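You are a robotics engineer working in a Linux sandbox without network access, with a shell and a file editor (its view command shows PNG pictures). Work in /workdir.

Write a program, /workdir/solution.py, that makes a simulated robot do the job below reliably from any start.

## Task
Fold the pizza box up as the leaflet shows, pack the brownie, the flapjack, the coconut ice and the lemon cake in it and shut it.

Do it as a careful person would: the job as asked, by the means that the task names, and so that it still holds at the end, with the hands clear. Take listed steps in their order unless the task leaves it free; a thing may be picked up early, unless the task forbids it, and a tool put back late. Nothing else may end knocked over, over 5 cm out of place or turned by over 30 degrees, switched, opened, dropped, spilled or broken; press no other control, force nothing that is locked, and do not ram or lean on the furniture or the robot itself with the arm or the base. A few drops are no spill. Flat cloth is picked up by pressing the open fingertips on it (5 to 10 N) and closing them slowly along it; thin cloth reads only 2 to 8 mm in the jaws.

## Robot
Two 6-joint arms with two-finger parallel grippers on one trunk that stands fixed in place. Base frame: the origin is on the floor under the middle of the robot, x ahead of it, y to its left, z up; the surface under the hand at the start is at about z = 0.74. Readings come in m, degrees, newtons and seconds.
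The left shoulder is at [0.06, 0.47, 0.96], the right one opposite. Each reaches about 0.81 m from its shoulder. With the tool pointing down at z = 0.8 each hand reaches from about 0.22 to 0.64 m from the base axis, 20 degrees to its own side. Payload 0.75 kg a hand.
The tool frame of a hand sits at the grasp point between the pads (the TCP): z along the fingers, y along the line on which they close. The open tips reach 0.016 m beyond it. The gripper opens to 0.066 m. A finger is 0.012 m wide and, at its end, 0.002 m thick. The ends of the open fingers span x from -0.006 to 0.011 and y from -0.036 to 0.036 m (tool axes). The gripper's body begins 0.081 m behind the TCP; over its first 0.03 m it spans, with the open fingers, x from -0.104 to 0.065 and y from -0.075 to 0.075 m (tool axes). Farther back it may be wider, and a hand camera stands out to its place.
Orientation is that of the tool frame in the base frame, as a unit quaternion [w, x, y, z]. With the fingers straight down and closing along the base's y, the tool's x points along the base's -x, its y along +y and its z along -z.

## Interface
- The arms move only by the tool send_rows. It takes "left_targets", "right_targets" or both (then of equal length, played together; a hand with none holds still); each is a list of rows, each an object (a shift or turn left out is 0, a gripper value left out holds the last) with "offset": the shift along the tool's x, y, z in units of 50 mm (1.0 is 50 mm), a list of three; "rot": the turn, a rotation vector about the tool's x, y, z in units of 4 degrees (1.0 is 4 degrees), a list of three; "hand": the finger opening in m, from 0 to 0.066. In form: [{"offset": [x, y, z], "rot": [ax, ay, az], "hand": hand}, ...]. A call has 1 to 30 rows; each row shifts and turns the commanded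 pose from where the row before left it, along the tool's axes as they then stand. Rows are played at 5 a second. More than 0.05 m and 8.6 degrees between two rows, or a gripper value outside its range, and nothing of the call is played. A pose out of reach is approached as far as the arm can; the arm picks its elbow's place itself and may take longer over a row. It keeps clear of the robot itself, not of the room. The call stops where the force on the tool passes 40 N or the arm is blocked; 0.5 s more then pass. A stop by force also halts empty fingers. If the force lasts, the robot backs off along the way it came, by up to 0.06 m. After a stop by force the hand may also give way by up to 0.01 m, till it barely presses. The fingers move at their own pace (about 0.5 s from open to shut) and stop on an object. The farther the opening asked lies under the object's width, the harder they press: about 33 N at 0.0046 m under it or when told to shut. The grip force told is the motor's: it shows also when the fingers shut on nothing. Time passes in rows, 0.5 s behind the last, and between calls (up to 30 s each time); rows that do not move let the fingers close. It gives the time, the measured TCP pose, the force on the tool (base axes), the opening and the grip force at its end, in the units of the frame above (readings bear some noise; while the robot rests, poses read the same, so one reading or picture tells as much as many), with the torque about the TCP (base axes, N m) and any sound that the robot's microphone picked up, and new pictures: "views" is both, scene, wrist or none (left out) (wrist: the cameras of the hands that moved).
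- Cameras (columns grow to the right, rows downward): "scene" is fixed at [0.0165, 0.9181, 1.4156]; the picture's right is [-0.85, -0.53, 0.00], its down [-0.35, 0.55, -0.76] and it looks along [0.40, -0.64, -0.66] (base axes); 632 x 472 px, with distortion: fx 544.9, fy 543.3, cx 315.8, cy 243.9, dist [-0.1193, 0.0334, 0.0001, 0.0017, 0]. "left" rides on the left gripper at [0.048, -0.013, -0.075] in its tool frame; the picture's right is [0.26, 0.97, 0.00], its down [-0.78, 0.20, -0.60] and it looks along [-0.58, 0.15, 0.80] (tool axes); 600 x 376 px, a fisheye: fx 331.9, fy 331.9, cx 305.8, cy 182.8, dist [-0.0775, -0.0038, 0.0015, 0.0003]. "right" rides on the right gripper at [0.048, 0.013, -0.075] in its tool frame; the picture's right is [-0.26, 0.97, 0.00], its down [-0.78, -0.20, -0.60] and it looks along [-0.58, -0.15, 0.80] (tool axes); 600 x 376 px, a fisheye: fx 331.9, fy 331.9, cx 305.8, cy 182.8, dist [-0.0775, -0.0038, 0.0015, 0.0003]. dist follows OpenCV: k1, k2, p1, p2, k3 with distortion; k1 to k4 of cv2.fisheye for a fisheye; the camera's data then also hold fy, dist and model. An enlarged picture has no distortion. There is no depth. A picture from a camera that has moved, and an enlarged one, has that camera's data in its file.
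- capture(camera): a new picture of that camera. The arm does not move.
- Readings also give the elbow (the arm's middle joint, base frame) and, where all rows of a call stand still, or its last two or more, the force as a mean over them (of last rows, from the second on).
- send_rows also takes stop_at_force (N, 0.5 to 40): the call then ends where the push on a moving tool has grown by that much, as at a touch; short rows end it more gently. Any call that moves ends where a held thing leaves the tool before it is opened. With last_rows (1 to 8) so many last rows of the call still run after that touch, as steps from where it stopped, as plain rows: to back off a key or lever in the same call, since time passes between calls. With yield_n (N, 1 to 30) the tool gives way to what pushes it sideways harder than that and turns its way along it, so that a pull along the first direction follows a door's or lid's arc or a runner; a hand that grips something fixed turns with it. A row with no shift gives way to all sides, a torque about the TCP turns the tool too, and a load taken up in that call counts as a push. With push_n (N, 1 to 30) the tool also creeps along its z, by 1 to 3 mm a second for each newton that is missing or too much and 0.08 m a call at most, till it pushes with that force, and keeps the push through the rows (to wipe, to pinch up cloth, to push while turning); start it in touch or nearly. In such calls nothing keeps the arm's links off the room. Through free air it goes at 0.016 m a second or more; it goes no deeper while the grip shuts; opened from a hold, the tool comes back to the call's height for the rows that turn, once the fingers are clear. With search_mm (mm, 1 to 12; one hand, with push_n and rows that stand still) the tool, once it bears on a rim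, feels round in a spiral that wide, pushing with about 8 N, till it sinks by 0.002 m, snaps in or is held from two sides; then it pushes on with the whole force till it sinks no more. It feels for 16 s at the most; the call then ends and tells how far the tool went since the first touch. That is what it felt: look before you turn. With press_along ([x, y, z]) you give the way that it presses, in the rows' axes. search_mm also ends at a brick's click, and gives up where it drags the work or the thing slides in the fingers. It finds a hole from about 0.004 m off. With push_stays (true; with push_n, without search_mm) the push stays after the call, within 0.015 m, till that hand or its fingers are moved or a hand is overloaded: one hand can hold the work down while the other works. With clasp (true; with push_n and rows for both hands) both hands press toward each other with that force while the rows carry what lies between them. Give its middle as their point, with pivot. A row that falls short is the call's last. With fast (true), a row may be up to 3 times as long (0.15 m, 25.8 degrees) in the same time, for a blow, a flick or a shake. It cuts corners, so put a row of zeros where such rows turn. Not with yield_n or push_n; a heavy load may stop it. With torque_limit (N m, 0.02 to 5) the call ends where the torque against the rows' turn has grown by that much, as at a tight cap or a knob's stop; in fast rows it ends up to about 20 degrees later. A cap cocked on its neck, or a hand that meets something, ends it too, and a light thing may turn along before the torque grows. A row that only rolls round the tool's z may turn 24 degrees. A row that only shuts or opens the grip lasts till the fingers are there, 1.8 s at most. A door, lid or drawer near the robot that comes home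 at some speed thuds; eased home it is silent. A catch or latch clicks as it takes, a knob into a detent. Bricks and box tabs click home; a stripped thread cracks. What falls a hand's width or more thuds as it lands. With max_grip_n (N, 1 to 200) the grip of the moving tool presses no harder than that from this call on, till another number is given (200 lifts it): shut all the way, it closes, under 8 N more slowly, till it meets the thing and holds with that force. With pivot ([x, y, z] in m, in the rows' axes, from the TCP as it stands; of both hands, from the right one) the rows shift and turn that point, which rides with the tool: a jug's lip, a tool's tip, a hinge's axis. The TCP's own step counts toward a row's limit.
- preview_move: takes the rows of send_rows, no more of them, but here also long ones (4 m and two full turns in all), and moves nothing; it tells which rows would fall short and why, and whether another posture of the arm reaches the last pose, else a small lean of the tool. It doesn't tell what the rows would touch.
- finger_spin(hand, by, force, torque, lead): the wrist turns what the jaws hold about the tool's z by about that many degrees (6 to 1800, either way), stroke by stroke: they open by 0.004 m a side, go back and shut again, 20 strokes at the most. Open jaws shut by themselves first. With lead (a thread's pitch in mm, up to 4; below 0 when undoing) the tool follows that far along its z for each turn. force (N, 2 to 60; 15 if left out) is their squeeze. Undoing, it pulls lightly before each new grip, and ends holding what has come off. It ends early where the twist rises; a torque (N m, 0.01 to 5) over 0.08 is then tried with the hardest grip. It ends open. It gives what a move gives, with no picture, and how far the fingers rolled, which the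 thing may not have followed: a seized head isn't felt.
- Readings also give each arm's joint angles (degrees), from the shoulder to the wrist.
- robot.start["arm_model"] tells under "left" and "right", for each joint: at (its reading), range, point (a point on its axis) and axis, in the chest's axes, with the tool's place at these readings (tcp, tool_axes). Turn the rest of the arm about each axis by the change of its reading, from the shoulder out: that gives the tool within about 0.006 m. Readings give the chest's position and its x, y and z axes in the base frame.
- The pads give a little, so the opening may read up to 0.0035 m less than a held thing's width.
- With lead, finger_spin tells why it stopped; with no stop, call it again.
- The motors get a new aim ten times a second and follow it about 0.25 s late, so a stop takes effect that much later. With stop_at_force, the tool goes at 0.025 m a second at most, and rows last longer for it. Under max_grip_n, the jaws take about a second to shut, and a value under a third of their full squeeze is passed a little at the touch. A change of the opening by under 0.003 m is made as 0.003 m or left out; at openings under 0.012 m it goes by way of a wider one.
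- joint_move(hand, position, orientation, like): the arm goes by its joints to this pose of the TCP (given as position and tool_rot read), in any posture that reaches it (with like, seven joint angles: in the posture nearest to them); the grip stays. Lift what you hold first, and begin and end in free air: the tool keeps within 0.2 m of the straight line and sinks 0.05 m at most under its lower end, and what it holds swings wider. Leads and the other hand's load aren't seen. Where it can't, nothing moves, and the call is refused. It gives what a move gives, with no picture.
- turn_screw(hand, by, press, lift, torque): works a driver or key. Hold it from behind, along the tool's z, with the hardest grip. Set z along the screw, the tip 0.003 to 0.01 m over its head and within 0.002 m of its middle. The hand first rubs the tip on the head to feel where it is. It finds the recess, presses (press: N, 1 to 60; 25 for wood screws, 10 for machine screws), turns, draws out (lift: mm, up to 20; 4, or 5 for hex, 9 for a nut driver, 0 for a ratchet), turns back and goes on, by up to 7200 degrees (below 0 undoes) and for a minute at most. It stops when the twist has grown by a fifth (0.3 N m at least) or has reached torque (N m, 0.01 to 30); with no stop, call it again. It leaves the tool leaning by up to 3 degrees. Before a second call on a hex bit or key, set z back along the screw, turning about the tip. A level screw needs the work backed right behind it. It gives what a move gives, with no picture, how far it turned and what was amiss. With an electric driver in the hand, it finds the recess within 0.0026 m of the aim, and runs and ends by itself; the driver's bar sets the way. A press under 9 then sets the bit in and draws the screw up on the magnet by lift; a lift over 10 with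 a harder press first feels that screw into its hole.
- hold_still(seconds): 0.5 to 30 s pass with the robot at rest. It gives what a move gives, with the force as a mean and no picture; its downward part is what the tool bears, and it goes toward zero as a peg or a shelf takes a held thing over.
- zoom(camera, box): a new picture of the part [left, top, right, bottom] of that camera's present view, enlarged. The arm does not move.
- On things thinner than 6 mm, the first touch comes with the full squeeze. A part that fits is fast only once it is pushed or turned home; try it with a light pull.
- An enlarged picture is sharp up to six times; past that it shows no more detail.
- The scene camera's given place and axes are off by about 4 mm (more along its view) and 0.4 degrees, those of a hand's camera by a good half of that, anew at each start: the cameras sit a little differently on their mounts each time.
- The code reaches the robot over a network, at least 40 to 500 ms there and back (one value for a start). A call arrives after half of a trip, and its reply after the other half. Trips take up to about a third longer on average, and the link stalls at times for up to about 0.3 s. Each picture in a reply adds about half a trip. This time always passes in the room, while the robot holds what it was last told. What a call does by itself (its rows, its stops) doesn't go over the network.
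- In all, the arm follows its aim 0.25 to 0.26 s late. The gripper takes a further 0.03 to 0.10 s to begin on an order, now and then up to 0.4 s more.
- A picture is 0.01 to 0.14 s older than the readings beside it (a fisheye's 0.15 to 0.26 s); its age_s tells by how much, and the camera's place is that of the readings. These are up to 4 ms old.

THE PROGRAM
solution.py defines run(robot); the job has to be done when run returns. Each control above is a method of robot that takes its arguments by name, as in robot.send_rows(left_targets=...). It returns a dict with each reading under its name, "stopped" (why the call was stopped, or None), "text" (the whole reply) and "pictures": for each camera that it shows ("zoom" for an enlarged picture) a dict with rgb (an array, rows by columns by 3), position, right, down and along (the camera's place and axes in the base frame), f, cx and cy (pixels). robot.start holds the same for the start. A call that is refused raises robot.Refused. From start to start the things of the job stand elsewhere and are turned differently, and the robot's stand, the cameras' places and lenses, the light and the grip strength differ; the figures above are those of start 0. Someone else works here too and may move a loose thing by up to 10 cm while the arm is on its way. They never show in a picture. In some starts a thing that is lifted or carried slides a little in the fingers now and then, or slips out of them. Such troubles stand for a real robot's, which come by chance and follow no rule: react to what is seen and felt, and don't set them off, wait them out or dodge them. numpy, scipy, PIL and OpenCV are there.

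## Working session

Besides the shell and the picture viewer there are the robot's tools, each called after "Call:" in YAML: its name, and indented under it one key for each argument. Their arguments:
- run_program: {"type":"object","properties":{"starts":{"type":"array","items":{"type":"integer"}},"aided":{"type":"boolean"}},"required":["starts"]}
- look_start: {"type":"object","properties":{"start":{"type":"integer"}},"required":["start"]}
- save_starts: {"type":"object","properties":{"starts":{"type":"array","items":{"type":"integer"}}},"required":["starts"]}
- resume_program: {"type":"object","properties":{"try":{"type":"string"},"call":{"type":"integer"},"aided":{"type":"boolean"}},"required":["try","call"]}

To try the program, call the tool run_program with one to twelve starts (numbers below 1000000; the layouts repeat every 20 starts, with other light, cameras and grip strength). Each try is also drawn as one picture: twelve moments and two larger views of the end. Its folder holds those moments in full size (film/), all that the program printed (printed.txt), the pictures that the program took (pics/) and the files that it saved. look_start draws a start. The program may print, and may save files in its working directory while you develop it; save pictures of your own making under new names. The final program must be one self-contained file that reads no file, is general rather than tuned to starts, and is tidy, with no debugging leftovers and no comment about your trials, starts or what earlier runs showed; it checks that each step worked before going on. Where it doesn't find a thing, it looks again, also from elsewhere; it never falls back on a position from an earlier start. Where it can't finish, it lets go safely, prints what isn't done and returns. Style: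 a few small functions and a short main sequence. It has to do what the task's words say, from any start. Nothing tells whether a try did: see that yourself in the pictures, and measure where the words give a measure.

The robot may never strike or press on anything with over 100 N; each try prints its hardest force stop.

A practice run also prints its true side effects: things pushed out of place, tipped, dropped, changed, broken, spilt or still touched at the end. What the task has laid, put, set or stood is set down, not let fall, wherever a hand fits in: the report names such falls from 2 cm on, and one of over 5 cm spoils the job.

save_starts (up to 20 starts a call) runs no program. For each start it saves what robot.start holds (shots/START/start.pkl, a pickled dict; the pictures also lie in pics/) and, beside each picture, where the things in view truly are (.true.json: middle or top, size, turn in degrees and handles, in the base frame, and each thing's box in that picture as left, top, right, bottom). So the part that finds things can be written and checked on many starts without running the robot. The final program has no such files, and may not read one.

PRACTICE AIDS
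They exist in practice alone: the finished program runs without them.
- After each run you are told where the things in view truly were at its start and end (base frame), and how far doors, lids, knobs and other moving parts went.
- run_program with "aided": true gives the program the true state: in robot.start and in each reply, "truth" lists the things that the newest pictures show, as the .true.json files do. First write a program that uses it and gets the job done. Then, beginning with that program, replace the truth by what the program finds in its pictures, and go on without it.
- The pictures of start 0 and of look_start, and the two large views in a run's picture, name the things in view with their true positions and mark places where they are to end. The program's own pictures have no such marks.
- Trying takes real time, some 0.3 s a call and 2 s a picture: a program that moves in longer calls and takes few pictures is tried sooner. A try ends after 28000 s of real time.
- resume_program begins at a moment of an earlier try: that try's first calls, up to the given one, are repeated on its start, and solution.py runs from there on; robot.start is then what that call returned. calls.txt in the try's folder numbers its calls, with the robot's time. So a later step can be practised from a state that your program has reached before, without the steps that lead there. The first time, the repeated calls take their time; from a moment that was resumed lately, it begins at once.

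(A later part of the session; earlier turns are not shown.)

```bash
cd /workdir && cat dev/dbg.py dev/e1.py; cat dev/resume.txt; cat sum.sh lg.sh; cat tmp/ed.py; cat tmp/lib.py; cat tmp/ov.py
```

```text
import pickle, time, os, glob, traceback
np.set_printoptions(suppress=True, linewidth=200, precision=1)
LOG = open('log.txt', 'w')
START = int(re.findall(r'start(\d+)', os.getcwd())[0])
TRUE = {'left side': 'near side', 'right side': 'far side', 'left front ear': 'near front ear', 'right front ear': 'far front ear', 'left back ear': 'near back ear',
        'right back ear': 'far back ear', 'front wall': 'front', 'wall top': 'top', 'inner wall': 'inner', 'back wall': 'back', 'lid': 'lid', 'left lid wing': 'near wing',
        'right lid wing': 'far wing', 'lid flap': 'flap'}
SHORT = {'near side': 'NS', 'far side': 'FS', 'near front ear': 'nf', 'far front ear': 'ff', 'near back ear': 'nb', 'far back ear': 'fb', 'front': 'F', 'top': 'T', 'inner': 'I',
         'back': 'B', 'lid': 'lid', 'near wing': 'nw', 'far wing': 'fw', 'flap': 'fl', 'floor': ''}
KNOWN, SHOWN, LAST, CALLS, VERBOSE, CLOCK = {}, {}, {}, [0], [True], [0]
def log(*a): print(*a, file=LOG, flush=True)
def truth(reply):
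    T = {t['name'].replace('pizza box ', ''): t for t in reply.get('truth', [])}
    for k in ('brownie', 'flapjack', 'coconut ice', 'lemon cake', 'square cake slab'):
        if k in T and k in LAST and norm(np.subtract(T[k]['centre'], LAST[k]['centre'])) > 0.012 and T[k]['centre'][2] < 0.765: log('  MOVED', k, LAST[k]['centre'], T[k]['centre'], T[k]['yaw'], T[k]['tilt'])
    LAST.update(T)
    KNOWN.update({TRUE[k]: t['now'] for k, t in T.items() if k in TRUE})
    return T
def true_box():
    b = LAST.get('pizza box')
    return b and Box([b['centre'][0] * 1000, b['centre'][1] * 1000, b['yaw']], {**dict.fromkeys(NAMES, 0.0), **KNOWN})
def angles(reply):
    T = truth(reply); s = ''
    for k, v in KNOWN.items():
        if abs(v - SHOWN.get(k, 0)) > 1.5: s += f' {SHORT[k]}={v:.0f}'; SHOWN[k] = v
    if 'pizza box' in T:
        b = T['pizza box']; t = f' [{b["centre"][0]*1000:.0f},{b["centre"][1]*1000:.0f},{b["yaw"]:.0f}' + (f' tilt{b["tilt"]}]' if b['tilt'] else ']')
        if t != SHOWN.get('box'): s += t; SHOWN['box'] = t
    return s
def ints(v): return ','.join(f'{round(x)}' for x in v)
def trace(h):
    (p, R), (g, G) = h.pose(), h.goal(); r = h.reply
    words = [l[:100] for l in r['text'].split('\n') if any(w in l for w in ('sound', 'heard', 'click', 'thud', 'clear of'))]
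    log(f'{h.name[0]}#{CALLS[0]} @{ints(g)} e{ints(p - g)} F{ints(h.force)} M{ints(100 * np.array(r[h.name + "_moment"])[:2])} a{ints(10 * rotvec(R @ G.T)[:2])} g{h.gap:.1f}/{h.squeeze:.0f}{angles(r)}', *words)
class Counted:
    def __init__(s, robot): s.robot, s.start, s.Refused = robot, robot.start, robot.Refused
    def __getattr__(s, k):
        f = getattr(s.robot, k)
        def call(**o):
            CALLS[0] += 1
            try: r = f(**o)
            except s.Refused as e: log('  REFUSED', k, str(e)[:200]); raise
            truth(r); CLOCK[0] = r.get('t', CLOCK[0])
            if r.get('stopped'): log('  STOP', CALLS[0], r['stopped'][:90])
            if 'out of reach' in r.get('text', ''): log('  REACH', CALLS[0], [l[60:260] for l in r['text'].split('\n') if 'reach' in l])
            if 'heard' in r.get('text', ''): log('  HEARD', CALLS[0], [l[:80] for l in r['text'].split('\n') if 'heard' in l])
            return r
        return call
def wrap(owner, name):
    """Decorator: f(original, *args) replaces owner.name."""
    def deco(f):
        if owner is None: old = globals()[name]; globals()[name] = lambda *a, **k: f(old, *a, **k)
        else: old = getattr(owner, name); setattr(owner, name, lambda *a, **k: f(old, *a, **k))
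    return deco
@wrap(Hand, 'play')
def _(old, self, steps, **o):
    try: return old(self, steps, **o)
    except Stopped as e: log('  STOPPED', e); raise
    finally: trace(self)
@wrap(Hand, 'look')
def _(old, self):
    v = old(self); v.call = CALLS[0]
    pickle.dump(dict(picture=v.picture, name=self.name, q=v.q, mount=self.mount, offsets=self.offsets, mount_error=self.mount_error, gains=self.gains, t=self.reply['t'], gap=self.gap,
                     truth=dict(LAST), known=dict(KNOWN), box=BENCH and BENCH[0].box and vars(BENCH[0].box)), open(f'view{CALLS[0]:04d}.pkl', 'wb'))
    return v
@wrap(View, 'follow')
def _(old, self, box, *a):
    ok, t = old(self, box, *a), true_box()
    folds = ' '.join(f'{SHORT[k]}={t.folds[k]:.0f}' + (f'({box.folds[k] - t.folds[k]:+.0f})' if abs(box.folds[k] - t.folds[k]) > 3.5 else '') for k in NAMES if abs(t.folds[k]) > 1 or abs(box.folds[k]) > 1) if t else \
        ' '.join(f'{SHORT[k]}={box.folds[k]:.0f}' for k in box.doubts)
    log('  seen' if ok else '  UNSEEN', self.call, f'[{ints((t or box).place)}] e{ints(box.place - (t or box).place)}', 'n' + ints(self.agreement(box)), folds)
    return ok
@wrap(Straddle, 'leave')
def _(old, self): log('  reached', round(self.reached), 'from', round(self.rest)); old(self)
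@wrap(Straddle, 'pull')
def _(old, self, d): log('  carry pull'); old(self, d)
@wrap(Bench, 'carry')
def _(old, self, way, place): log('  carry', ints(place)); old(self, way, place)
@wrap(Bench, 'prepare')
def _(old, self, options, *a):
    key = old(self, options, *a); here = self.box.place[None]
    log('  room', round(self.rooms(options(), here).max()), round(self.box_room(here)[0]), str([getattr(k, 'name', k) for k in key]).replace(' ', '') if key else ''); return key
@wrap(None, 'crease')
def _(old, bench, name, *a): log('--', name); old(bench, name, *a)
@wrap(None, 'adjust')
def _(old, hands, box, sightings):
    m = old(hands, box, sightings); ADJ[:] = [s[-1] for s in sightings], m; return m
@wrap(None, 'calibrate')
def _(old, hands):
    try: box, views = old(hands)
    finally: log('  cal', ints(ADJ[0]), ints(ADJ[1]), hands[0].offsets, hands[1].offsets)
    if true_box(): log('  cal place', box.place - true_box().place)
    return box, views
@wrap(None, 'spot')
def _(old, bench, hand, name):
    ok, t, c = old(bench, hand, name), LAST.get(name), bench.cakes[name]
    log('  cake', name[:4], 'seen' if ok else 'UNSEEN', CALLS[0], ints(c), 'e' + ints([*(c[:2] - 1000 * np.array(t['centre'][:2])), (c[3] - t['yaw'] + 45) % 90 - 45]) if t else ''); return ok
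@wrap(None, 'find_cakes')
def _(old, views):
    cakes, m = old(views); log('  cakes', round(m, 2), *[ints(c[:2] - 1000 * np.array(LAST[n]['centre'][:2])) for n, c in cakes.items() if n in LAST]); return cakes, m
@wrap(None, 'fold_ear')
def _(old, bench, name, *a): log('--', name); old(bench, name, *a)
ADJ, BENCH = [], []
def snap(robot, cam='scene'): robot.capture(camera=cam)
def save(name, bench):
    """Checkpoint for resume_program."""
    state = dict(hands=[{k: v for k, v in vars(h).items() if k not in ('robot', 'reply', 'other')} for h in (bench.left, bench.right)], known=KNOWN, last=LAST, calls=CALLS[0],
                 box=vars(bench.box), table=vars(bench.table), cakes=bench.cakes)
    pickle.dump(state, open(f'ck_{name}.pkl', 'wb')); log('CKPT', name, CALLS[0], f't{CLOCK[0]:.0f}')
def made(cls, d):
    o = cls.__new__(cls); vars(o).update(d); return o
def load(robot, file):
    s = pickle.load(open(file, 'rb'))
    left, right = (made(Hand, {**d, 'robot': robot, 'reply': robot.start}) for d in s['hands'])
    left.other, right.other = right, left
    KNOWN.update(s['known']); LAST.update(s['last']); CALLS[0] = s['calls']
    return made(Bench, dict(robot=robot, left=left, right=right, box=made(Box, s['box']), table=made(Table, s['table']), cakes=s['cakes']))
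def run(robot):
    robot, names = Counted(robot), [f.__name__ for f in STEPS]
    truth(robot.start)
    if robot.start['t'] > 0:
        tag = open('/workdir/dev/resume.txt').read().split()
        bench, names = load(robot, glob.glob(f'/workdir/runs/{tag[0]}_start{START}/ck_{tag[1]}.pkl')[0]), tag[2:] or names[names.index(tag[1]) + 1:]
    else:
        bench, names = Bench(robot), names[:names.index(UPTO) + 1]
    BENCH.append(bench)
    try:
        for name in names:
            log('---', name)
            globals()[name](bench)
            save(name, bench)
    except Exception as e:
        log('TROUBLE', repr(e), '' if isinstance(e, Trouble) else traceback.format_exc())
    for hand in (bench.right, bench.left):
        with suppress(Trouble, robot.Refused):
            hand.retreat()
            hand.park()
UPTO = 'shut_lid'
053 push tuck
#!/usr/bin/env python3
"""sum.sh [starts...] (env R run, S first stage regex, V=1 verbose): compact summary of a run's logs"""
import sys,re,os,glob
run=os.environ.get('R') or sorted(os.listdir('/workdir/runs'))[-1][:3]
for d in sorted(glob.glob(f'/workdir/runs/{run}_start*'),key=lambda d:int(d.split('start')[1])):
    n=d.split('start')[1]
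    if sys.argv[1:] and n not in sys.argv[1:]: continue
    out,old,on,place=f'\n#{n}',{},not os.environ.get('S'),None
    gauge=(0,0,0)
    for f in sorted(glob.glob(f'/workdir/runs/*_start{n}/log.txt')):
        g=re.findall(r'cal place \[(.*)\]',open(f).read())
        if g and f.split('/')[3][:3]<=run: gauge=[float(x) for x in g[0].split()]
    for l in open(d+'/log.txt'):
        l=l.strip(); add=''
        if l.startswith('---'):
            if os.environ.get('S') and re.search(os.environ['S'],l): on=True
            if os.environ.get('E') and re.search(os.environ['E'],l): on=False
            add='\n '+l[4:].replace('fold_','')+':'
        elif l.startswith('--'): add=' |'
        elif l.startswith(('seen','UNSEEN')):
            m=re.search(r'(\d+) \[(.*?)\] e(\S+) n(\S+) ?(.*)',l); p=[int(x) for x in m[2].split(',')]; e=[int(x)-round(g) for x,g in zip(m[3].split(','),gauge)]
            if l[0]=='U': add+=f' UNSEEN{m[1]}({m[4]})'
            if not place or max(abs(a-b) for a,b in zip(p,place))>12: add+=f' [{m[2]}]'
            place=p
            if max(abs(e[0]),abs(e[1]),2*abs(e[2]))>4 and l[0]=='s': add+=' e'+','.join(map(str,e))
            for k,v,err in re.findall(r'(\w+)=(-?\d+)(?:\((\S+)\))?',m[5]):
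                v,err=int(v),int(err or 0); o=old.get(k,(0,0))
                if abs(v-o[0])>(2 if v<10 else 6) or abs(err)>7 and abs(err-o[1])>5: add+=f' {k}={v}'+(f'({err:+})' if err else ''); old[k]=v,err
        elif l.startswith('STOP '): add=' STOP'+(re.findall(r'at (\d+) N',l) or ['slip'])[0]
        elif l.startswith('STOPPED'): add=' NOREACH' if 'reach' in l else ''
        elif l.startswith('REACH'): add=' GUARD'+l.split()[1]
        elif l.startswith('HEARD'): add=' '+re.search(r'heard: ([^\'"]*)',l)[1]
        elif l.startswith('reached'): add=' r'+l.split()[1]
        elif l.startswith('room'): w=l.split(); add=f' room{w[1]},{w[2]}' if min(int(w[1]),int(w[2]))<2 else ''
        elif l.startswith('carry'): add=' >pull' if 'pull' in l else ' >'
        elif l.startswith('CKPT'): add=' @'+l.split()[2]
        elif l.startswith('cal place'): add=' '+l[10:]
        elif l.startswith(('TROUBLE','MOVED','REFUSED','cake','File','Error')): add=' '+l[:150]
        if on or l.startswith('TROUBLE'): out+=add
    print(out,end='')
print()
#!/bin/bash
# lg.sh [start] : log of the newest run (env N,F,W,G=grep pattern,R=run)
n=${R:-$(ls /workdir/runs | tail -1 | cut -c1-3)}
for d in /workdir/runs/${n}_start${1:-*}; do echo "== $d"; sed 's/stopped (\(left\|right\) hand): the held thing left.*/SLIP/' $d/log.txt | grep -E -e "${G:-.}" | cut -c1-${W:-170} | tail -n +${F:-1} | head -${N:-80}; done
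def sub(f,a,b):
    f='/workdir/dev/'+f+'.py'; s=open(f).read(); assert s.count(a)==1,(f,s.count(a),a); open(f,'w').write(s.replace(a,b))
def between(f,a,b,new):
    f='/workdir/dev/'+f+'.py'; s=open(f).read(); assert s.count(a)==1,(f,s.count(a),a); i=s.index(a); j=s.index(b,i) if b else len(s); open(f,'w').write(s[:i]+new+s[j:])
import sys,glob,pickle,os,json
for f in ('arm','see','cake','cal','room','ops','lid','pack','main'): exec(open(f'/workdir/dev/{f}.py').read())
sys.path.insert(0,'/workdir/tmp'); from viz import sheet
np.set_printoptions(suppress=True, linewidth=200, precision=1)
def made(cls, d):
    o = cls.__new__(cls); vars(o).update(d); return o
def loadview(f,hands=None):
    d=pickle.load(open(f,'rb')); h=made(Hand,{'gains':np.ones(3),**d,'side':1 if d['name']=='left' else -1})
    if hands: h=hands[h.side<0]; h.q=d['q']
    v=View(d['picture'],h); b=d['truth'].get('pizza box')
    t=Box([b['centre'][0]*1000,b['centre'][1]*1000,b['yaw']],{**dict.fromkeys(NAMES,0.0),**d['known']}) if b else None
    return v,t,d
def loadbench(f):
    s=pickle.load(open(f,'rb')); L,R=(made(Hand,{'gains':np.ones(3),**d}) for d in s['hands'])
    L.other,R.other=R,L
    return made(Bench,dict(left=L,right=R,box=made(Box,s['box']),table=made(Table,s['table']),cakes=s['cakes']))
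def ints(v): return ','.join(f'{round(x)}' for x in v)
SH={'near side': 'NS', 'far side': 'FS', 'near front ear': 'nf', 'far front ear': 'ff', 'near back ear': 'nb', 'far back ear': 'fb', 'front': 'F', 'top': 'T', 'inner': 'I','back': 'B', 'lid': 'lid', 'near wing': 'nw', 'far wing': 'fw', 'flap': 'fl', 'floor': ''}

def survey_of(run,n):
    d=f'/workdir/runs/{run}_start{n}'; b=loadbench(d+'/ck_survey.pkl'); calls=pickle.load(open(d+'/ck_survey.pkl','rb'))['calls']
    V=[loadview(f,(b.left,b.right))[0] for f in sorted(glob.glob(d+'/view*')) if int(f[-8:-4])<=calls]
    if run=='059':
        for v in V[:16]: v.develop(); v.balance()
        for v in V: v.develop()
    return b,V
def cloud(gap):
    B=lambda x0,x1,y0,y1,z0,z1: np.stack(np.meshgrid(*[np.linspace(a,b,int(abs(b-a)/8)+2) for a,b in ((x0,x1),(y0,y1),(z0,z1))]),-1).reshape(-1,3)
    P=[B(-22,18,-75,75,-114,-88),B(40,64,-28,28,-110,-86),B(-115,-30,-24,24,-154,-105),B(-35,35,-35,35,-260,-114)]
    for z in np.arange(0,88,8): 
        w=min(28,6+.344*z); P+=[B(-w,w,s*gap/2,s*(gap/2+2+min(26,.445*z)),-z,-z) for s in (1,-1)]
    return np.concatenate(P)
def apart(a,b):
    from scipy.spatial import cKDTree
    return cKDTree(a[0]+cloud(a[2] or 0)@a[1].T).query(b[0]+cloud(b[2] or 0)@b[1].T)[0].min()
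exec(open('/workdir/tmp/lib.py').read())
def overlay(v,t,est=None):
    im=np.clip(v.rgb,0,255)[...,::-1].astype('u1').copy()
    for b,c in ((t,(0,255,0)),(est,(0,0,255))):
        if b is None: continue
        for x,y in v.project(b.outline(v.eye)[1]): cv2.circle(im,(int(round(x)),int(round(y))),1,c,-1)
    return im
if __name__=='__main__':
    ims=[]
    for a in sys.argv[2:]:
        n,c=a.split(':'); v,t,d=loadview(f'/workdir/runs/{sys.argv[1]}_start{n}/view{int(c):04d}.pkl')
        im=overlay(v,None,made(Box,d['box'])); cv2.putText(im,a,(5,370),0,.7,(0,255,0),2); ims.append(im)
    sheet(ims,3)
```

```bash
cd /workdir && R=060 ./sum.sh; R=060 G='.' N=400 ./lg.sh 12 | awk '/--- fold_sides/{f=1} f' | sed -n 1,62p | cut -c1-130
```

```text
#3
 survey: [1.7 2.3 0. ] cakes 0.65 4,2 7,2 5,3 7,3 @64
 sides: | [483,297,21] r25 FS=5 r60 STOPslip FS=24 r136 STOPslip FS=83 | r19 [476,275,23] NS=4 r42 NS=16 r77 NS=37 r147 STOP40 NS=80 @230
 ears: | > [362,214,-9] nb=98(-7) | fb=99(-7) | nf=82 | ff=80 @333
 front: | r37 [387,224,-17] I=6 r58 I=28 r131 I=81 r167 T=5(-5) I=92(+6) | r49 F=15(-12) r68 F=35 STOPslip r83 F=54 I=75(+26) @483
 lock_front: > [350,141,-1] UNSEEN509(74,40) [359,193,-2] F=19(+71) T=12(+67) I=85(+15) NS=80(+9) nf=81(+9) FS=73(+16) ff=51(+39) GUARD515 GUARD520 REFUSED joint_move it found no way there; nothing moved GUARD522 REFUSED joint_move it found no way there; nothing moved GUARD524 REFUSED joint_move it found no way there; nothing moved GUARD526 REFUSED joint_move it found no way there; nothing moved TROUBLE Trouble('the inner wall is not locked') GUARD528 REFUSED joint_move it found no way there; nothing moved
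#4
 survey: [ 6.4 -7.5 -1.7] cakes 0.45 -2,-9 1,-11 0,-8 3,-11 @64
 sides: | [412,158,-8] r19 FS=3 r42 FS=16 r85 FS=32 r142 STOPslip STOPslip FS=82 | r19 NS=4 r42 NS=18 r79 NS=36(-4) r145 NS=69(-4) r140 NS=82(-4) @272
 ears: | UNSEEN275(16,1) UNSEEN281(0,20) NS=82(-11) UNSEEN287(0,17) UNSEEN295(0,8) NS=82(-18) TROUBLE Trouble('the box is not to be seen clearly')
#7
 survey: [ 6.9 -2.2  0.1] cakes 0.6 8,-4 7,-4 8,-2 9,-4 @64
 sides: | [322,216,16] r19 FS=3 STOP40 r7 [305,187,27] r59 [298,174,33] FS=27 r139 STOPslip FS=83 | > [376,162,16] STOP40 r2 STOP40 r2 r19 [406,169,11] room20,0 STOP40 r2 room20,-7 r39 [430,171,6] NS=9 room20,-22 r62 NS=30 room20,-25 STOPslip r149 UNSEEN310(41,38) NS=87(-8) nf=-13(+13) nb=-13(+13) NS=87(-15) nf=-13(+26) nb=-13(+25) UNSEEN316(36,56) UNSEEN319(76,60) UNSEEN322(35,56) UNSEEN328(44,53) TROUBLE Trouble('the box is not to be seen clearly')
#12
 survey: [ 3.1 -1.3  0.6] cakes 0.62 5,-1 6,-3 4,-1 5,-1 @64
 sides: | [294,282,30] r25 FS=5 r33 r47 FS=24 r90 STOP40 FS=38 r135 FS=81 | > [391,242,0] r39 NS=16 r84 STOP40 UNSEEN239(0,149) [377,241,2] B=-3 NS=33(+8) UNSEEN242(0,252) [285,381,96] B=-71(+71) lid=-11(+11) UNSEEN245(0,150) [378,241,1] B=-40(+40) lid=-2 UNSEEN248(12,238) [362,410,5] UNSEEN251(0,147) [378,241,2] UNSEEN254(0,210) [234,306,135] B=-116(+116) lid=-8(+8) UNSEEN257(0,152) [380,241,1] B=-58(+58) UNSEEN260(0,273) [324,539,64] B=-61(+61) TROUBLE Trouble('the box is not to be seen clearly')
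#15
 survey: TROUBLE Stopped('the left arm cannot reach far enough')
#16
 survey: [-4.1 -1.6 -0.1] cakes 0.47 -1,-1 -3,0 -1,0 -4,-2 @64
 sides: | [255,65,-6] room-4,14 r14 room-9,10 r20 room-15,6 r42 FS=17 room-26,-1 >pull [283,69,-11] e-3,-5,0 r55 FS=34(-5) STOPslip STOPslip GUARD186 r125 UNSEEN195(15,65) FS=88(-22) ff=-15(+15) fb=-15(+15) ff=-15(+39) UNSEEN201(38,15) ff=-15(+66) UNSEEN207(38,21) UNSEEN213(43,12) TROUBLE Trouble('the box is not to be seen clearly')
--- fold_sides
-- far side
r#65 @280,-410,220 e2,0,2 F1,0,1 M0,2 a-1,-4 g66.1/0
r#66 @280,-410,210 e0,-1,1 F1,0,2 M-2,4 a-2,-2 g66.1/0
l#67 @380,330,125 e0,0,0 F-1,1,-1 M-1,4 a-2,2 g66.1/0
l#68 @380,330,125 e1,-1,0 F-3,1,0 M0,-3 a-1,2 g66.1/0
  seen 69 [294,282,30] e2,-2,0 n117,1 
  room 20 34 [0,0]
l#70 @390,336,113 e0,0,0 F-4,1,0 M3,2 a0,2 g66.1/0
l#71 @390,336,9 e1,0,0 F-1,0,0 M-4,2 a0,1 g66.1/0
l#72 @390,336,1 e2,1,2 F-7,0,21 M40,-53 a3,-4 g64.8/0
l#73 @390,336,1 e1,1,1 F1,-2,19 M-21,35 a8,-7 g65.1/0
l#74 @389,335,1 e2,1,1 F1,1,17 M-21,27 a7,-7 g60.9/3
l#75 @389,335,1 e1,1,1 F2,0,15 M-29,40 a6,-6 g60.2/6
l#76 @388,334,2 e2,2,1 F5,0,27 M-39,81 a5,-10 g60.2/6
l#77 @388,334,3 e2,2,1 F6,6,30 M-22,86 a-1,-5 g59.8/9 FS=4
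l#78 @387,334,4 e-3,0,0 F9,10,33 M-34,86 a-11,5 g59.8/16 [292,275,33]
l#79 @387,334,6 e-8,-4,0 F10,8,32 M-31,87 a-19,17 g58.8/15 FS=8 [288,269,35]
l#80 @386,333,9 e-7,-4,0 F10,6,34 M-35,97 a-19,16 g58.8/14 FS=14 [288,268,35]
l#81 @386,333,11 e-8,-4,0 F8,7,36 M-28,100 a-24,17 g58.1/15 FS=18
l#82 @385,332,13 e-8,-3,0 F10,6,34 M-29,79 a-29,18 g57.7/13 FS=23
l#83 @383,332,16 e-10,-5,-1 F4,2,35 M-19,55 a-36,15 g50.0/0 FS=5
  reached 25 from 0
l#84 @381,330,14 e-6,-5,1 F-8,1,21 M-10,57 a-12,8 g52.2/0
l#85 @390,336,4 e-5,-8,1 F-7,-4,21 M-34,70 a3,1 g66.1/0 [289,268,35]
l#86 @390,336,108 e1,1,-1 F0,0,-2 M4,1 a-2,-1 g66.1/0 [291,270,35]
l#87 @276,269,125 e0,0,0 F3,-2,0 M-1,-6 a1,0 g66.1/0
l#88 @276,269,125 e-1,1,0 F3,-1,0 M2,-2 a1,0 g66.1/0
  seen 89 [291,270,35] e4,-1,1 n128,0 FS=5
l#90 @373,325,125 e-1,1,0 F-2,1,0 M-4,-4 a0,0 g66.1/0
l#91 @373,325,125 e0,1,0 F-2,0,0 M-1,-5 a0,0 g66.1/0
  seen 92 [291,270,35] e4,-2,1 n117,0 FS=5
  room 20 34 [0,0]
l#93 @384,331,113 e0,0,0 F-2,0,0 M-3,5 a0,2 g66.1/0
l#94 @384,331,14 e-1,-1,1 F0,0,1 M4,-1 a-1,2 g66.1/0
l#95 @384,331,2 e-1,0,1 F-2,-2,21 M-42,72 a1,2 g66.1/0
l#96 @382,330,2 e-1,0,1 F-1,-2,19 M-34,66 a5,-2 g62.3/5
l#97 @382,330,2 e-1,0,1 F0,-1,19 M-39,62 a6,-3 g62.3/5
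l#98 @382,330,4 e-2,-1,1 F6,5,18 M-14,44 a-3,2 g61.9/10 FS=10 [291,268,36]
l#99 @381,330,7 e-4,-1,0 F6,7,27 M-25,72 a-8,7 g61.2/10 FS=17 [290,265,38]
l#100 @380,329,11 e-5,-2,0 F6,4,29 M-34,86 a-13,10 g60.5/8 FS=25 [290,263,38]
l#101 @379,328,15 e-5,-1,0 F4,2,36 M-18,99 a-18,11 g59.5/10 FS=34
l#102 @377,327,18 e1,-2,6 F0,-1,0 M-6,4 a-27,2 g53.6/0 FS=11 [287,262,38]
  reached 33 from 5
l#103 @376,326,16 e11,-3,11 F-1,0,-1 M0,0 a-20,-11 g53.6/0
l#104 @384,331,4 e18,0,16 F-3,1,0 M1,-3 a2,-27 g66.1/0
l#105 @384,331,108 e18,-3,23 F-1,0,-1 M1,-1 a-15,-40 g66.1/0
l#106 @276,254,125 e15,-1,17 F2,-2,-1 M2,0 a-12,-35 g66.1/0
l#107 @276,254,125 e14,-1,17 F3,-2,-1 M-2,-2 a-12,-35 g66.1/0
  seen 108 [287,262,38] e4,-2,1 n131,0 FS=11
l#109 @366,321,125 e15,-2,23 F-2,1,0 M1,-4 a-13,-39 g66.1/0
l#110 @366,321,125 e16,-3,23 F-3,1,0 M3,-1 a-14,-39 g66.1/0
  seen 111 [287,262,38] e3,-2,0 n109,0 FS=11
  room 20 32 [0,0]
l#112 @376,328,113 e17,-4,24 F-2,2,0 M2,4 a-13,-36 g66.1/0
l#113 @376,328,19 e22,-5,24 F1,-1,1 M2,1 a-14,-36 g66.1/0
l#114 @376,328,19 e9,-1,7 F1,0,1 M2,-4 a-13,-37 g66.1/0
l#115 @376,328,19 e3,0,2 F1,1,1 M2,5 a-13,-37 g66.1/0
l#116 @376,328,19 e1,0,0 F1,0,1 M1,6 a-12,-35 g66.1/0
l#117 @376,328,2 e0,0,3 F-1,0,22 M-36,76 a-10,-40 g66.1/0
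l#118 @374,326,2 e0,0,3 F-1,-2,21 M-31,70 a-6,-39 g61.9/5 [288,262,38]
l#119 @374,326,2 e0,0,3 F-2,-2,19 M-32,74 a-4,-41 g61.9/6
```

```bash
cd /workdir && ls runs/060_start12 | grep -v view | head; sed -n '100,104p' runs/060_start12/calls.txt | cut -c1-400; R=060 G='.' N=400 ./lg.sh 12 | awk '/l#215 /{f=1} f' | sed -n 1,26p | cut -c1-120; for n in 3 4 7 12 16; do echo $n $(grep -E '^l#' runs/060_start$n/log.txt | awk '{split(substr($3,2),e,","); if (e[3]>8 || e[3]<-8) print $1,$3}' | head -5); done
```

```text
calls.txt
ck_survey.pkl
film
film.png
log.txt
pics
printed.txt
solution.py
100 166.2 s send_rows
101 167.6 s send_rows
102 169.6 s send_rows
103 170.9 s send_rows
104 173.3 s send_rows
l#215 @307,242,125 e0,1,-1 F2,-2,-1 M3,2 a1,-2 g66.1/0
  seen 216 [401,237,-4] e2,-1,0 n111,2 NS=16 FS=81 fb=-1
  room 20 18 [0,0]
l#217 @295,243,113 e1,0,0 F2,-2,-1 M0,4 a0,-3 g66.1/0
l#218 @295,243,23 e0,1,1 F0,1,1 M-1,0 a2,-2 g66.1/0
l#219 @295,243,2 e-1,2,0 F-1,4,25 M17,-86 a1,1 g65.8/0
l#220 @297,243,2 e0,1,1 F0,2,23 M8,-78 a-4,4 g60.5/1 [400,237,-4]
l#221 @297,243,2 e0,1,1 F1,1,21 M11,-79 a-6,7 g57.7/4
l#222 @300,243,4 e-2,1,1 F-4,1,24 M12,-74 a0,4 g57.4/9 NS=21
l#223 @300,243,7 e-2,2,1 F-5,0,23 M3,-69 a2,0 g56.7/6 NS=28
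l#224 @302,243,10 e-2,2,1 F-8,-1,23 M15,-57 a6,-2 g55.6/7 NS=36
l#225 @303,243,13 e-2,2,1 F-7,-1,25 M11,-59 a9,-8 g54.6/3 NS=44
l#226 @305,243,16 e-3,2,1 F-7,0,25 M6,-41 a8,-2 g51.4/9 NS=53
l#227 @308,243,18 e-6,2,2 F-8,2,24 M-9,-29 a11,2 g47.9/8 NS=59
l#228 @311,242,18 e-10,3,2 F-10,2,28 M4,-24 a16,10 g45.1/12 NS=61
l#229 @313,242,18 e-11,3,3 F-11,1,29 M-7,-12 a16,8 g45.8/5 NS=64
l#230 @314,242,17 e-11,3,4 F-14,0,33 M-28,-2 a16,11 g45.8/5 [401,236,-5]
  reached 84 from 15
l#231 @312,242,19 e-9,3,2 F-11,2,26 M43,-3 a15,6 g45.8/5
  STOP 232 stopped in row 1 (left hand): the force on the tool passed its limit at 40 N (the readings
  STOPPED the left arm was held up
l#233 @303,245,23 e0,0,0 F2,0,1 M-2,2 a0,0 g50.0/0 NS=33 [403,236,-4 tilt1]
l#234 @303,245,23 e0,0,0 F1,-1,1 M-5,8 a0,0 g50.0/0
l#235 @303,245,23 e-3,0,5 F-4,0,8 M2,9 a0,11 g64.8/0 [405,235,-5]
l#236 @314,243,125 e-1,0,-1 F0,-1,-2 M-9,-3 a1,5 g66.1/0 B=-4 [418,234,-5 tilt7]
l#237 @307,243,125 e0,0,0 F1,-1,-1 M-8,6 a0,5 g66.1/0 [385,240,1 tilt58]
3 l#500 e2,13,-20 l#501 e-1,5,-10 l#502 e0,5,-13
4
7
12 l#103 e11,-3,11 l#104 e18,0,16 l#105 e18,-3,23 l#106 e15,-1,17 l#107 e14,-1,17
16
```

```bash
cd /workdir && for n in 7 3; do grep -B17 -A3 -E 'reached 14[79]' runs/060_start$n/log.txt | sed 's/stopped (\(left\|right\) hand): the held thing left.*/SLIP/; s/ M[-0-9,]* a/ a/' | cut -c1-100; done
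```

```text
  room 20 -25 [0,1]
l#288 @333,159,113 e1,2,0 F2,-1,-1 a0,-3 g65.9/0
l#289 @333,159,33 e0,1,-1 F1,2,0 a-1,1 g65.9/0
l#290 @333,159,2 e-1,2,1 F2,3,22 a-2,5 g65.9/1
l#291 @335,160,2 e1,2,1 F1,3,22 a-4,11 g59.6/0 [430,172,5]
l#292 @335,160,2 e2,2,1 F1,3,21 a-5,10 g56.2/8
l#293 @338,160,4 e-1,2,0 F-5,1,25 a2,4 g55.1/5 NS=35
l#294 @339,160,7 e0,2,0 F-5,-1,22 a8,-3 g52.5/7 NS=44
l#295 @341,160,10 e0,3,0 F-8,-3,23 a15,-14 g50.0/4 NS=54 [431,172,5]
l#296 @343,160,13 e1,3,-1 F-6,-3,23 a22,-24 g44.4/5 NS=69
l#297 @347,161,15 e1,3,-1 F-4,-6,25 a27,-35 g37.7/0 NS=84
l#298 @352,161,16 e2,3,-1 F-2,-3,25 a25,-39 g31.1/0 NS=98
l#299 @355,162,15 e2,3,-2 F-1,-1,24 a19,-36 g23.3/0 NS=112 [431,173,5]
l#300 @358,162,13 e2,3,-2 F-4,0,24 a15,-29 g15.9/0 NS=125
  STOP 301 stopped in row 1 (left hand): the held thing left the tool; the commanded pose is now the
l#303 @362,162,9 e2,3,-1 F4,-6,28 a18,-30 g7.8/26 NS=142 nf=-16 nb=-16
l#303 @362,162,9 e2,3,-1 F4,-6,28 a18,-30 g7.8/26
  reached 149 from 27
l#305 @363,162,8 e-2,5,1 F0,-8,21 a26,-34 g8.1/0 NS=133 nf=-13 nb=-13 [431,174,5]
l#306 @333,159,4 e-2,4,1 F0,2,13 a-2,13 g65.5/0 NS=87
l#307 @333,159,108 e1,-1,0 F0,0,-2 a0,-2 g65.9/0
l#205 @398,248,125 e1,1,0 F0,0,-2 a0,1 g65.9/0
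l#206 @398,248,125 e1,1,1 F0,0,-2 a-1,0 g65.9/0
  seen 207 [489,278,17] e2,2,0 n132,1 NS=37 FS=82 fb=-0(+5)
  room 20 50 [0,1]
l#208 @394,251,113 e2,2,0 F0,0,0 a4,0 g65.9/0
l#209 @394,251,40 e0,1,0 F0,0,1 a1,3 g65.9/0
l#210 @394,251,2 e-1,1,0 F-2,4,25 a-1,5 g65.9/0
l#211 @396,251,2 e-1,1,0 F-1,2,20 a-5,6 g60.6/1
l#212 @396,251,2 e1,1,0 F1,2,19 a-3,7 g56.4/2
l#213 @399,252,4 e-1,1,0 F-2,0,21 a2,4 g52.3/4 NS=45 [488,278,17]
l#214 @402,253,6 e-1,2,0 F-5,-2,23 a10,0 g47.5/0 NS=56
l#215 @405,254,9 e-1,3,-1 F-6,-4,22 a19,-10 g41.3/0 NS=70 [489,278,17]
l#216 @409,255,11 e-1,3,-2 F-6,-5,24 a28,-20 g35.0/0 NS=85
l#217 @412,256,12 e0,3,-2 F-2,-6,24 a36,-29 g27.3/0 NS=100
l#218 @416,257,13 e0,3,-2 F0,-4,26 a31,-30 g20.5/0 NS=114 [489,278,16]
l#219 @419,258,11 e-2,2,-2 F-4,-1,26 a25,-15 g13.3/0 NS=124
l#220 @422,259,9 e-3,2,-1 F-5,0,24 a25,-15 g9.9/0 NS=135
  reached 147 from 36
l#222 @422,259,8 e-4,3,0 F1,-8,19 a33,-22 g9.7/0 NS=132 [489,279,16]
  STOP 223 stopped in row 5 (left hand): the force on the tool passed its limit at 40 N (the reading
  STOPPED the left arm was held up
```

Call:
resume_program:
  try: "060_start12"
  call: 999999

```text
refused: call: 1 to 261 in that try
```

```bash
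cd /workdir && cat > solution.py <<'E'
def run(robot):
    print(robot.start['stopped'], robot.start['text'][:700])
E
```

```text
(no output)
```

Call:
resume_program:
  try: "060_start12"
  call: 102

```text
start 12: the program ran to its end; ended at 170 s after 0 calls; force stops 0; side effects: none; picture: runs/061_start12/film.png
truly, at the start (base frame, m): pizza box middle [0.294, 0.282, 0.741], turned 30.0 degrees; brownie middle [0.269, -0.095, 0.759], turned 129.0 degrees; pizza box inside top [0.293, 0.284, 0.743], turned 30.0 degrees; flapjack middle [0.324, -0.161, 0.759], turned 131.0 degrees; coconut ice middle [0.346, -0.031, 0.759], turned 133.0 degrees; lemon cake middle [0.401, -0.097, 0.759], turned 130.0 degrees; square cake slab middle [0.335, -0.096, 0.744], turned 130.0 degrees; pizza box right front ear middle [0.45, 0.237, 0.741], turned to -0.0 degrees (shut 90.0, open 0.0); pizza box front wall middle [0.353, 0.181, 0.741], turned to -0.0 degrees (shut 90.0, open 0.0); pizza box right side middle [0.391, 0.338, 0.741], turned to -0.0 degrees (shut 90.0, open 0.0); pizza box wall top middle [0.367, 0.156, 0.741], turned to -0.0 degrees (shut 90.0, open 0.0); pizza box inner wall middle [0.382, 0.131, 0.741], turned to -0.0 degrees (shut 90.0, open 0.0); pizza box left front ear middle [0.256, 0.124, 0.741], turned to -0.0 degrees (shut 90.0, open 0.0); pizza box left side middle [0.197, 0.226, 0.741], turned to 0.0 degrees (shut 90.0, open 0.0); pizza box right back ear middle [0.332, 0.439, 0.741], turned to 0.0 degrees (shut 90.0, open 0.0); pizza box back wall middle [0.235, 0.383, 0.741], turned to -0.0 degrees (shut 90.0, open 0.0)
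truly, at the end (base frame, m): pizza box middle [0.287, 0.262, 0.741], turned 38.0 degrees; brownie middle [0.269, -0.095, 0.759], turned 129.0 degrees; pizza box inside top [0.286, 0.263, 0.743], turned 38.0 degrees; flapjack middle [0.324, -0.161, 0.759], turned 131.0 degrees; coconut ice middle [0.346, -0.031, 0.759], turned 133.0 degrees; lemon cake middle [0.401, -0.097, 0.759], turned 130.0 degrees; pizza box right side middle [0.375, 0.331, 0.747], turned to 11.3 degrees (shut 90.0, open 0.0); pizza box right front ear middle [0.448, 0.239, 0.747], turned to 0.2 degrees (shut 90.0, open 0.0); pizza box right back ear middle [0.303, 0.423, 0.747], turned to 0.1 degrees (shut 90.0, open 0.0); pizza box front wall middle [0.36, 0.17, 0.742], turned to 0.1 degrees (shut 90.0, open 0.0); pizza box back wall middle [0.215, 0.354, 0.741], turned to -0.0 degrees (shut 90.0, open 0.0); pizza box wall top middle [0.378, 0.147, 0.742], turned to -0.1 degrees (shut 90.0, open 0.0); pizza box inner wall middle [0.396, 0.125, 0.742], turned to -0.0 degrees (shut 90.0, open 0.0); pizza box left side middle [0.199, 0.192, 0.742], turned to 0.1 degrees (shut 90.0, open 0.0); pizza box left front ear middle [0.272, 0.1, 0.742], turned to 0.1 degrees (shut 90.0, open 0.0); pizza box right lid wing middle [0.223, 0.508, 0.742], turned to 0.1 degrees (shut 90.0, open 0.0)
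truly, parts that move: pizza box right front ear turns from 90 (shut) to 0 (open) degrees: -0 at the start, -0 to 0.2 on the way, 0.2 at the end; pizza box front wall turns from 90 (shut) to 0 (open) degrees: -0 at the start, -0 to 0.5 on the way, 0.1 at the end; pizza box right side turns from 90 (shut) to 0 (open) degrees: -0 at the start, -0 to 34.2 on the way, 11.3 at the end; pizza box wall top turns from 90 (shut) to 0 (open) degrees: -0 at the start, -0.1 to -0 on the way, -0.1 at the end; pizza box inner wall turns from 90 (shut) to 0 (open) degrees: -0 at the start, -0 to -0 on the way, -0 at the end; pizza box left front ear turns from 90 (shut) to 0 (open) degrees: -0 at the start, -0 to 0.1 on the way, 0.1 at the end; pizza box left side turns from 90 (shut) to 0 (open) degrees: 0 at the start, 0 to 0.1 on the way, 0.1 at the end; pizza box right back ear turns from 90 (shut) to 0 (open) degrees: 0 at the start, 0 to 0.1 on the way, 0.1 at the end
None t: 169.6
left_position: [0.3761, 0.3175, 0.7786]
left_tool_rot: [0.124, 0.424, 0.867, 0.23]
left_ft_force: [1.3, -0.2, 0.6]
left_moment: [-0.01, 0.03, 0.0]
left_opening: 0.0536
left_gripper_force: 0.1
left_joint angles: [42.0, 22.7, 0.0, 128.5, -56.9, 36.1, 39.2]
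left_elbow: [0.187, 0.3562, 1.214]
right_position: [0.2755, -0.4077, 0.9644]
right_tool_rot: [-0.013, -0.02, 1.0, 0.017]
right_ft_force: [-1.2, 0.2, -0.4]
right_moment: [-0.02, -0.01, 0.0]
right_opening: 0.0661
right_gripper_force: 0.1
right_joint angles: [14.1, -21.9, 0.0, 130.6, 2.4, 72.3, 11.1]
right_elbow: [0.005, -0.484, 1.261]
left joints allow a turn about the tool's z of: [210.0, -130.0]
chest position: [0.0001, -0.0, 0.9597
```

```bash
cd /workdir && cat > solution.py <<'E'
def run(robot):
    print(robot.start['text'][690:1500], list(robot.start))
E
```

```text
(no output)
```

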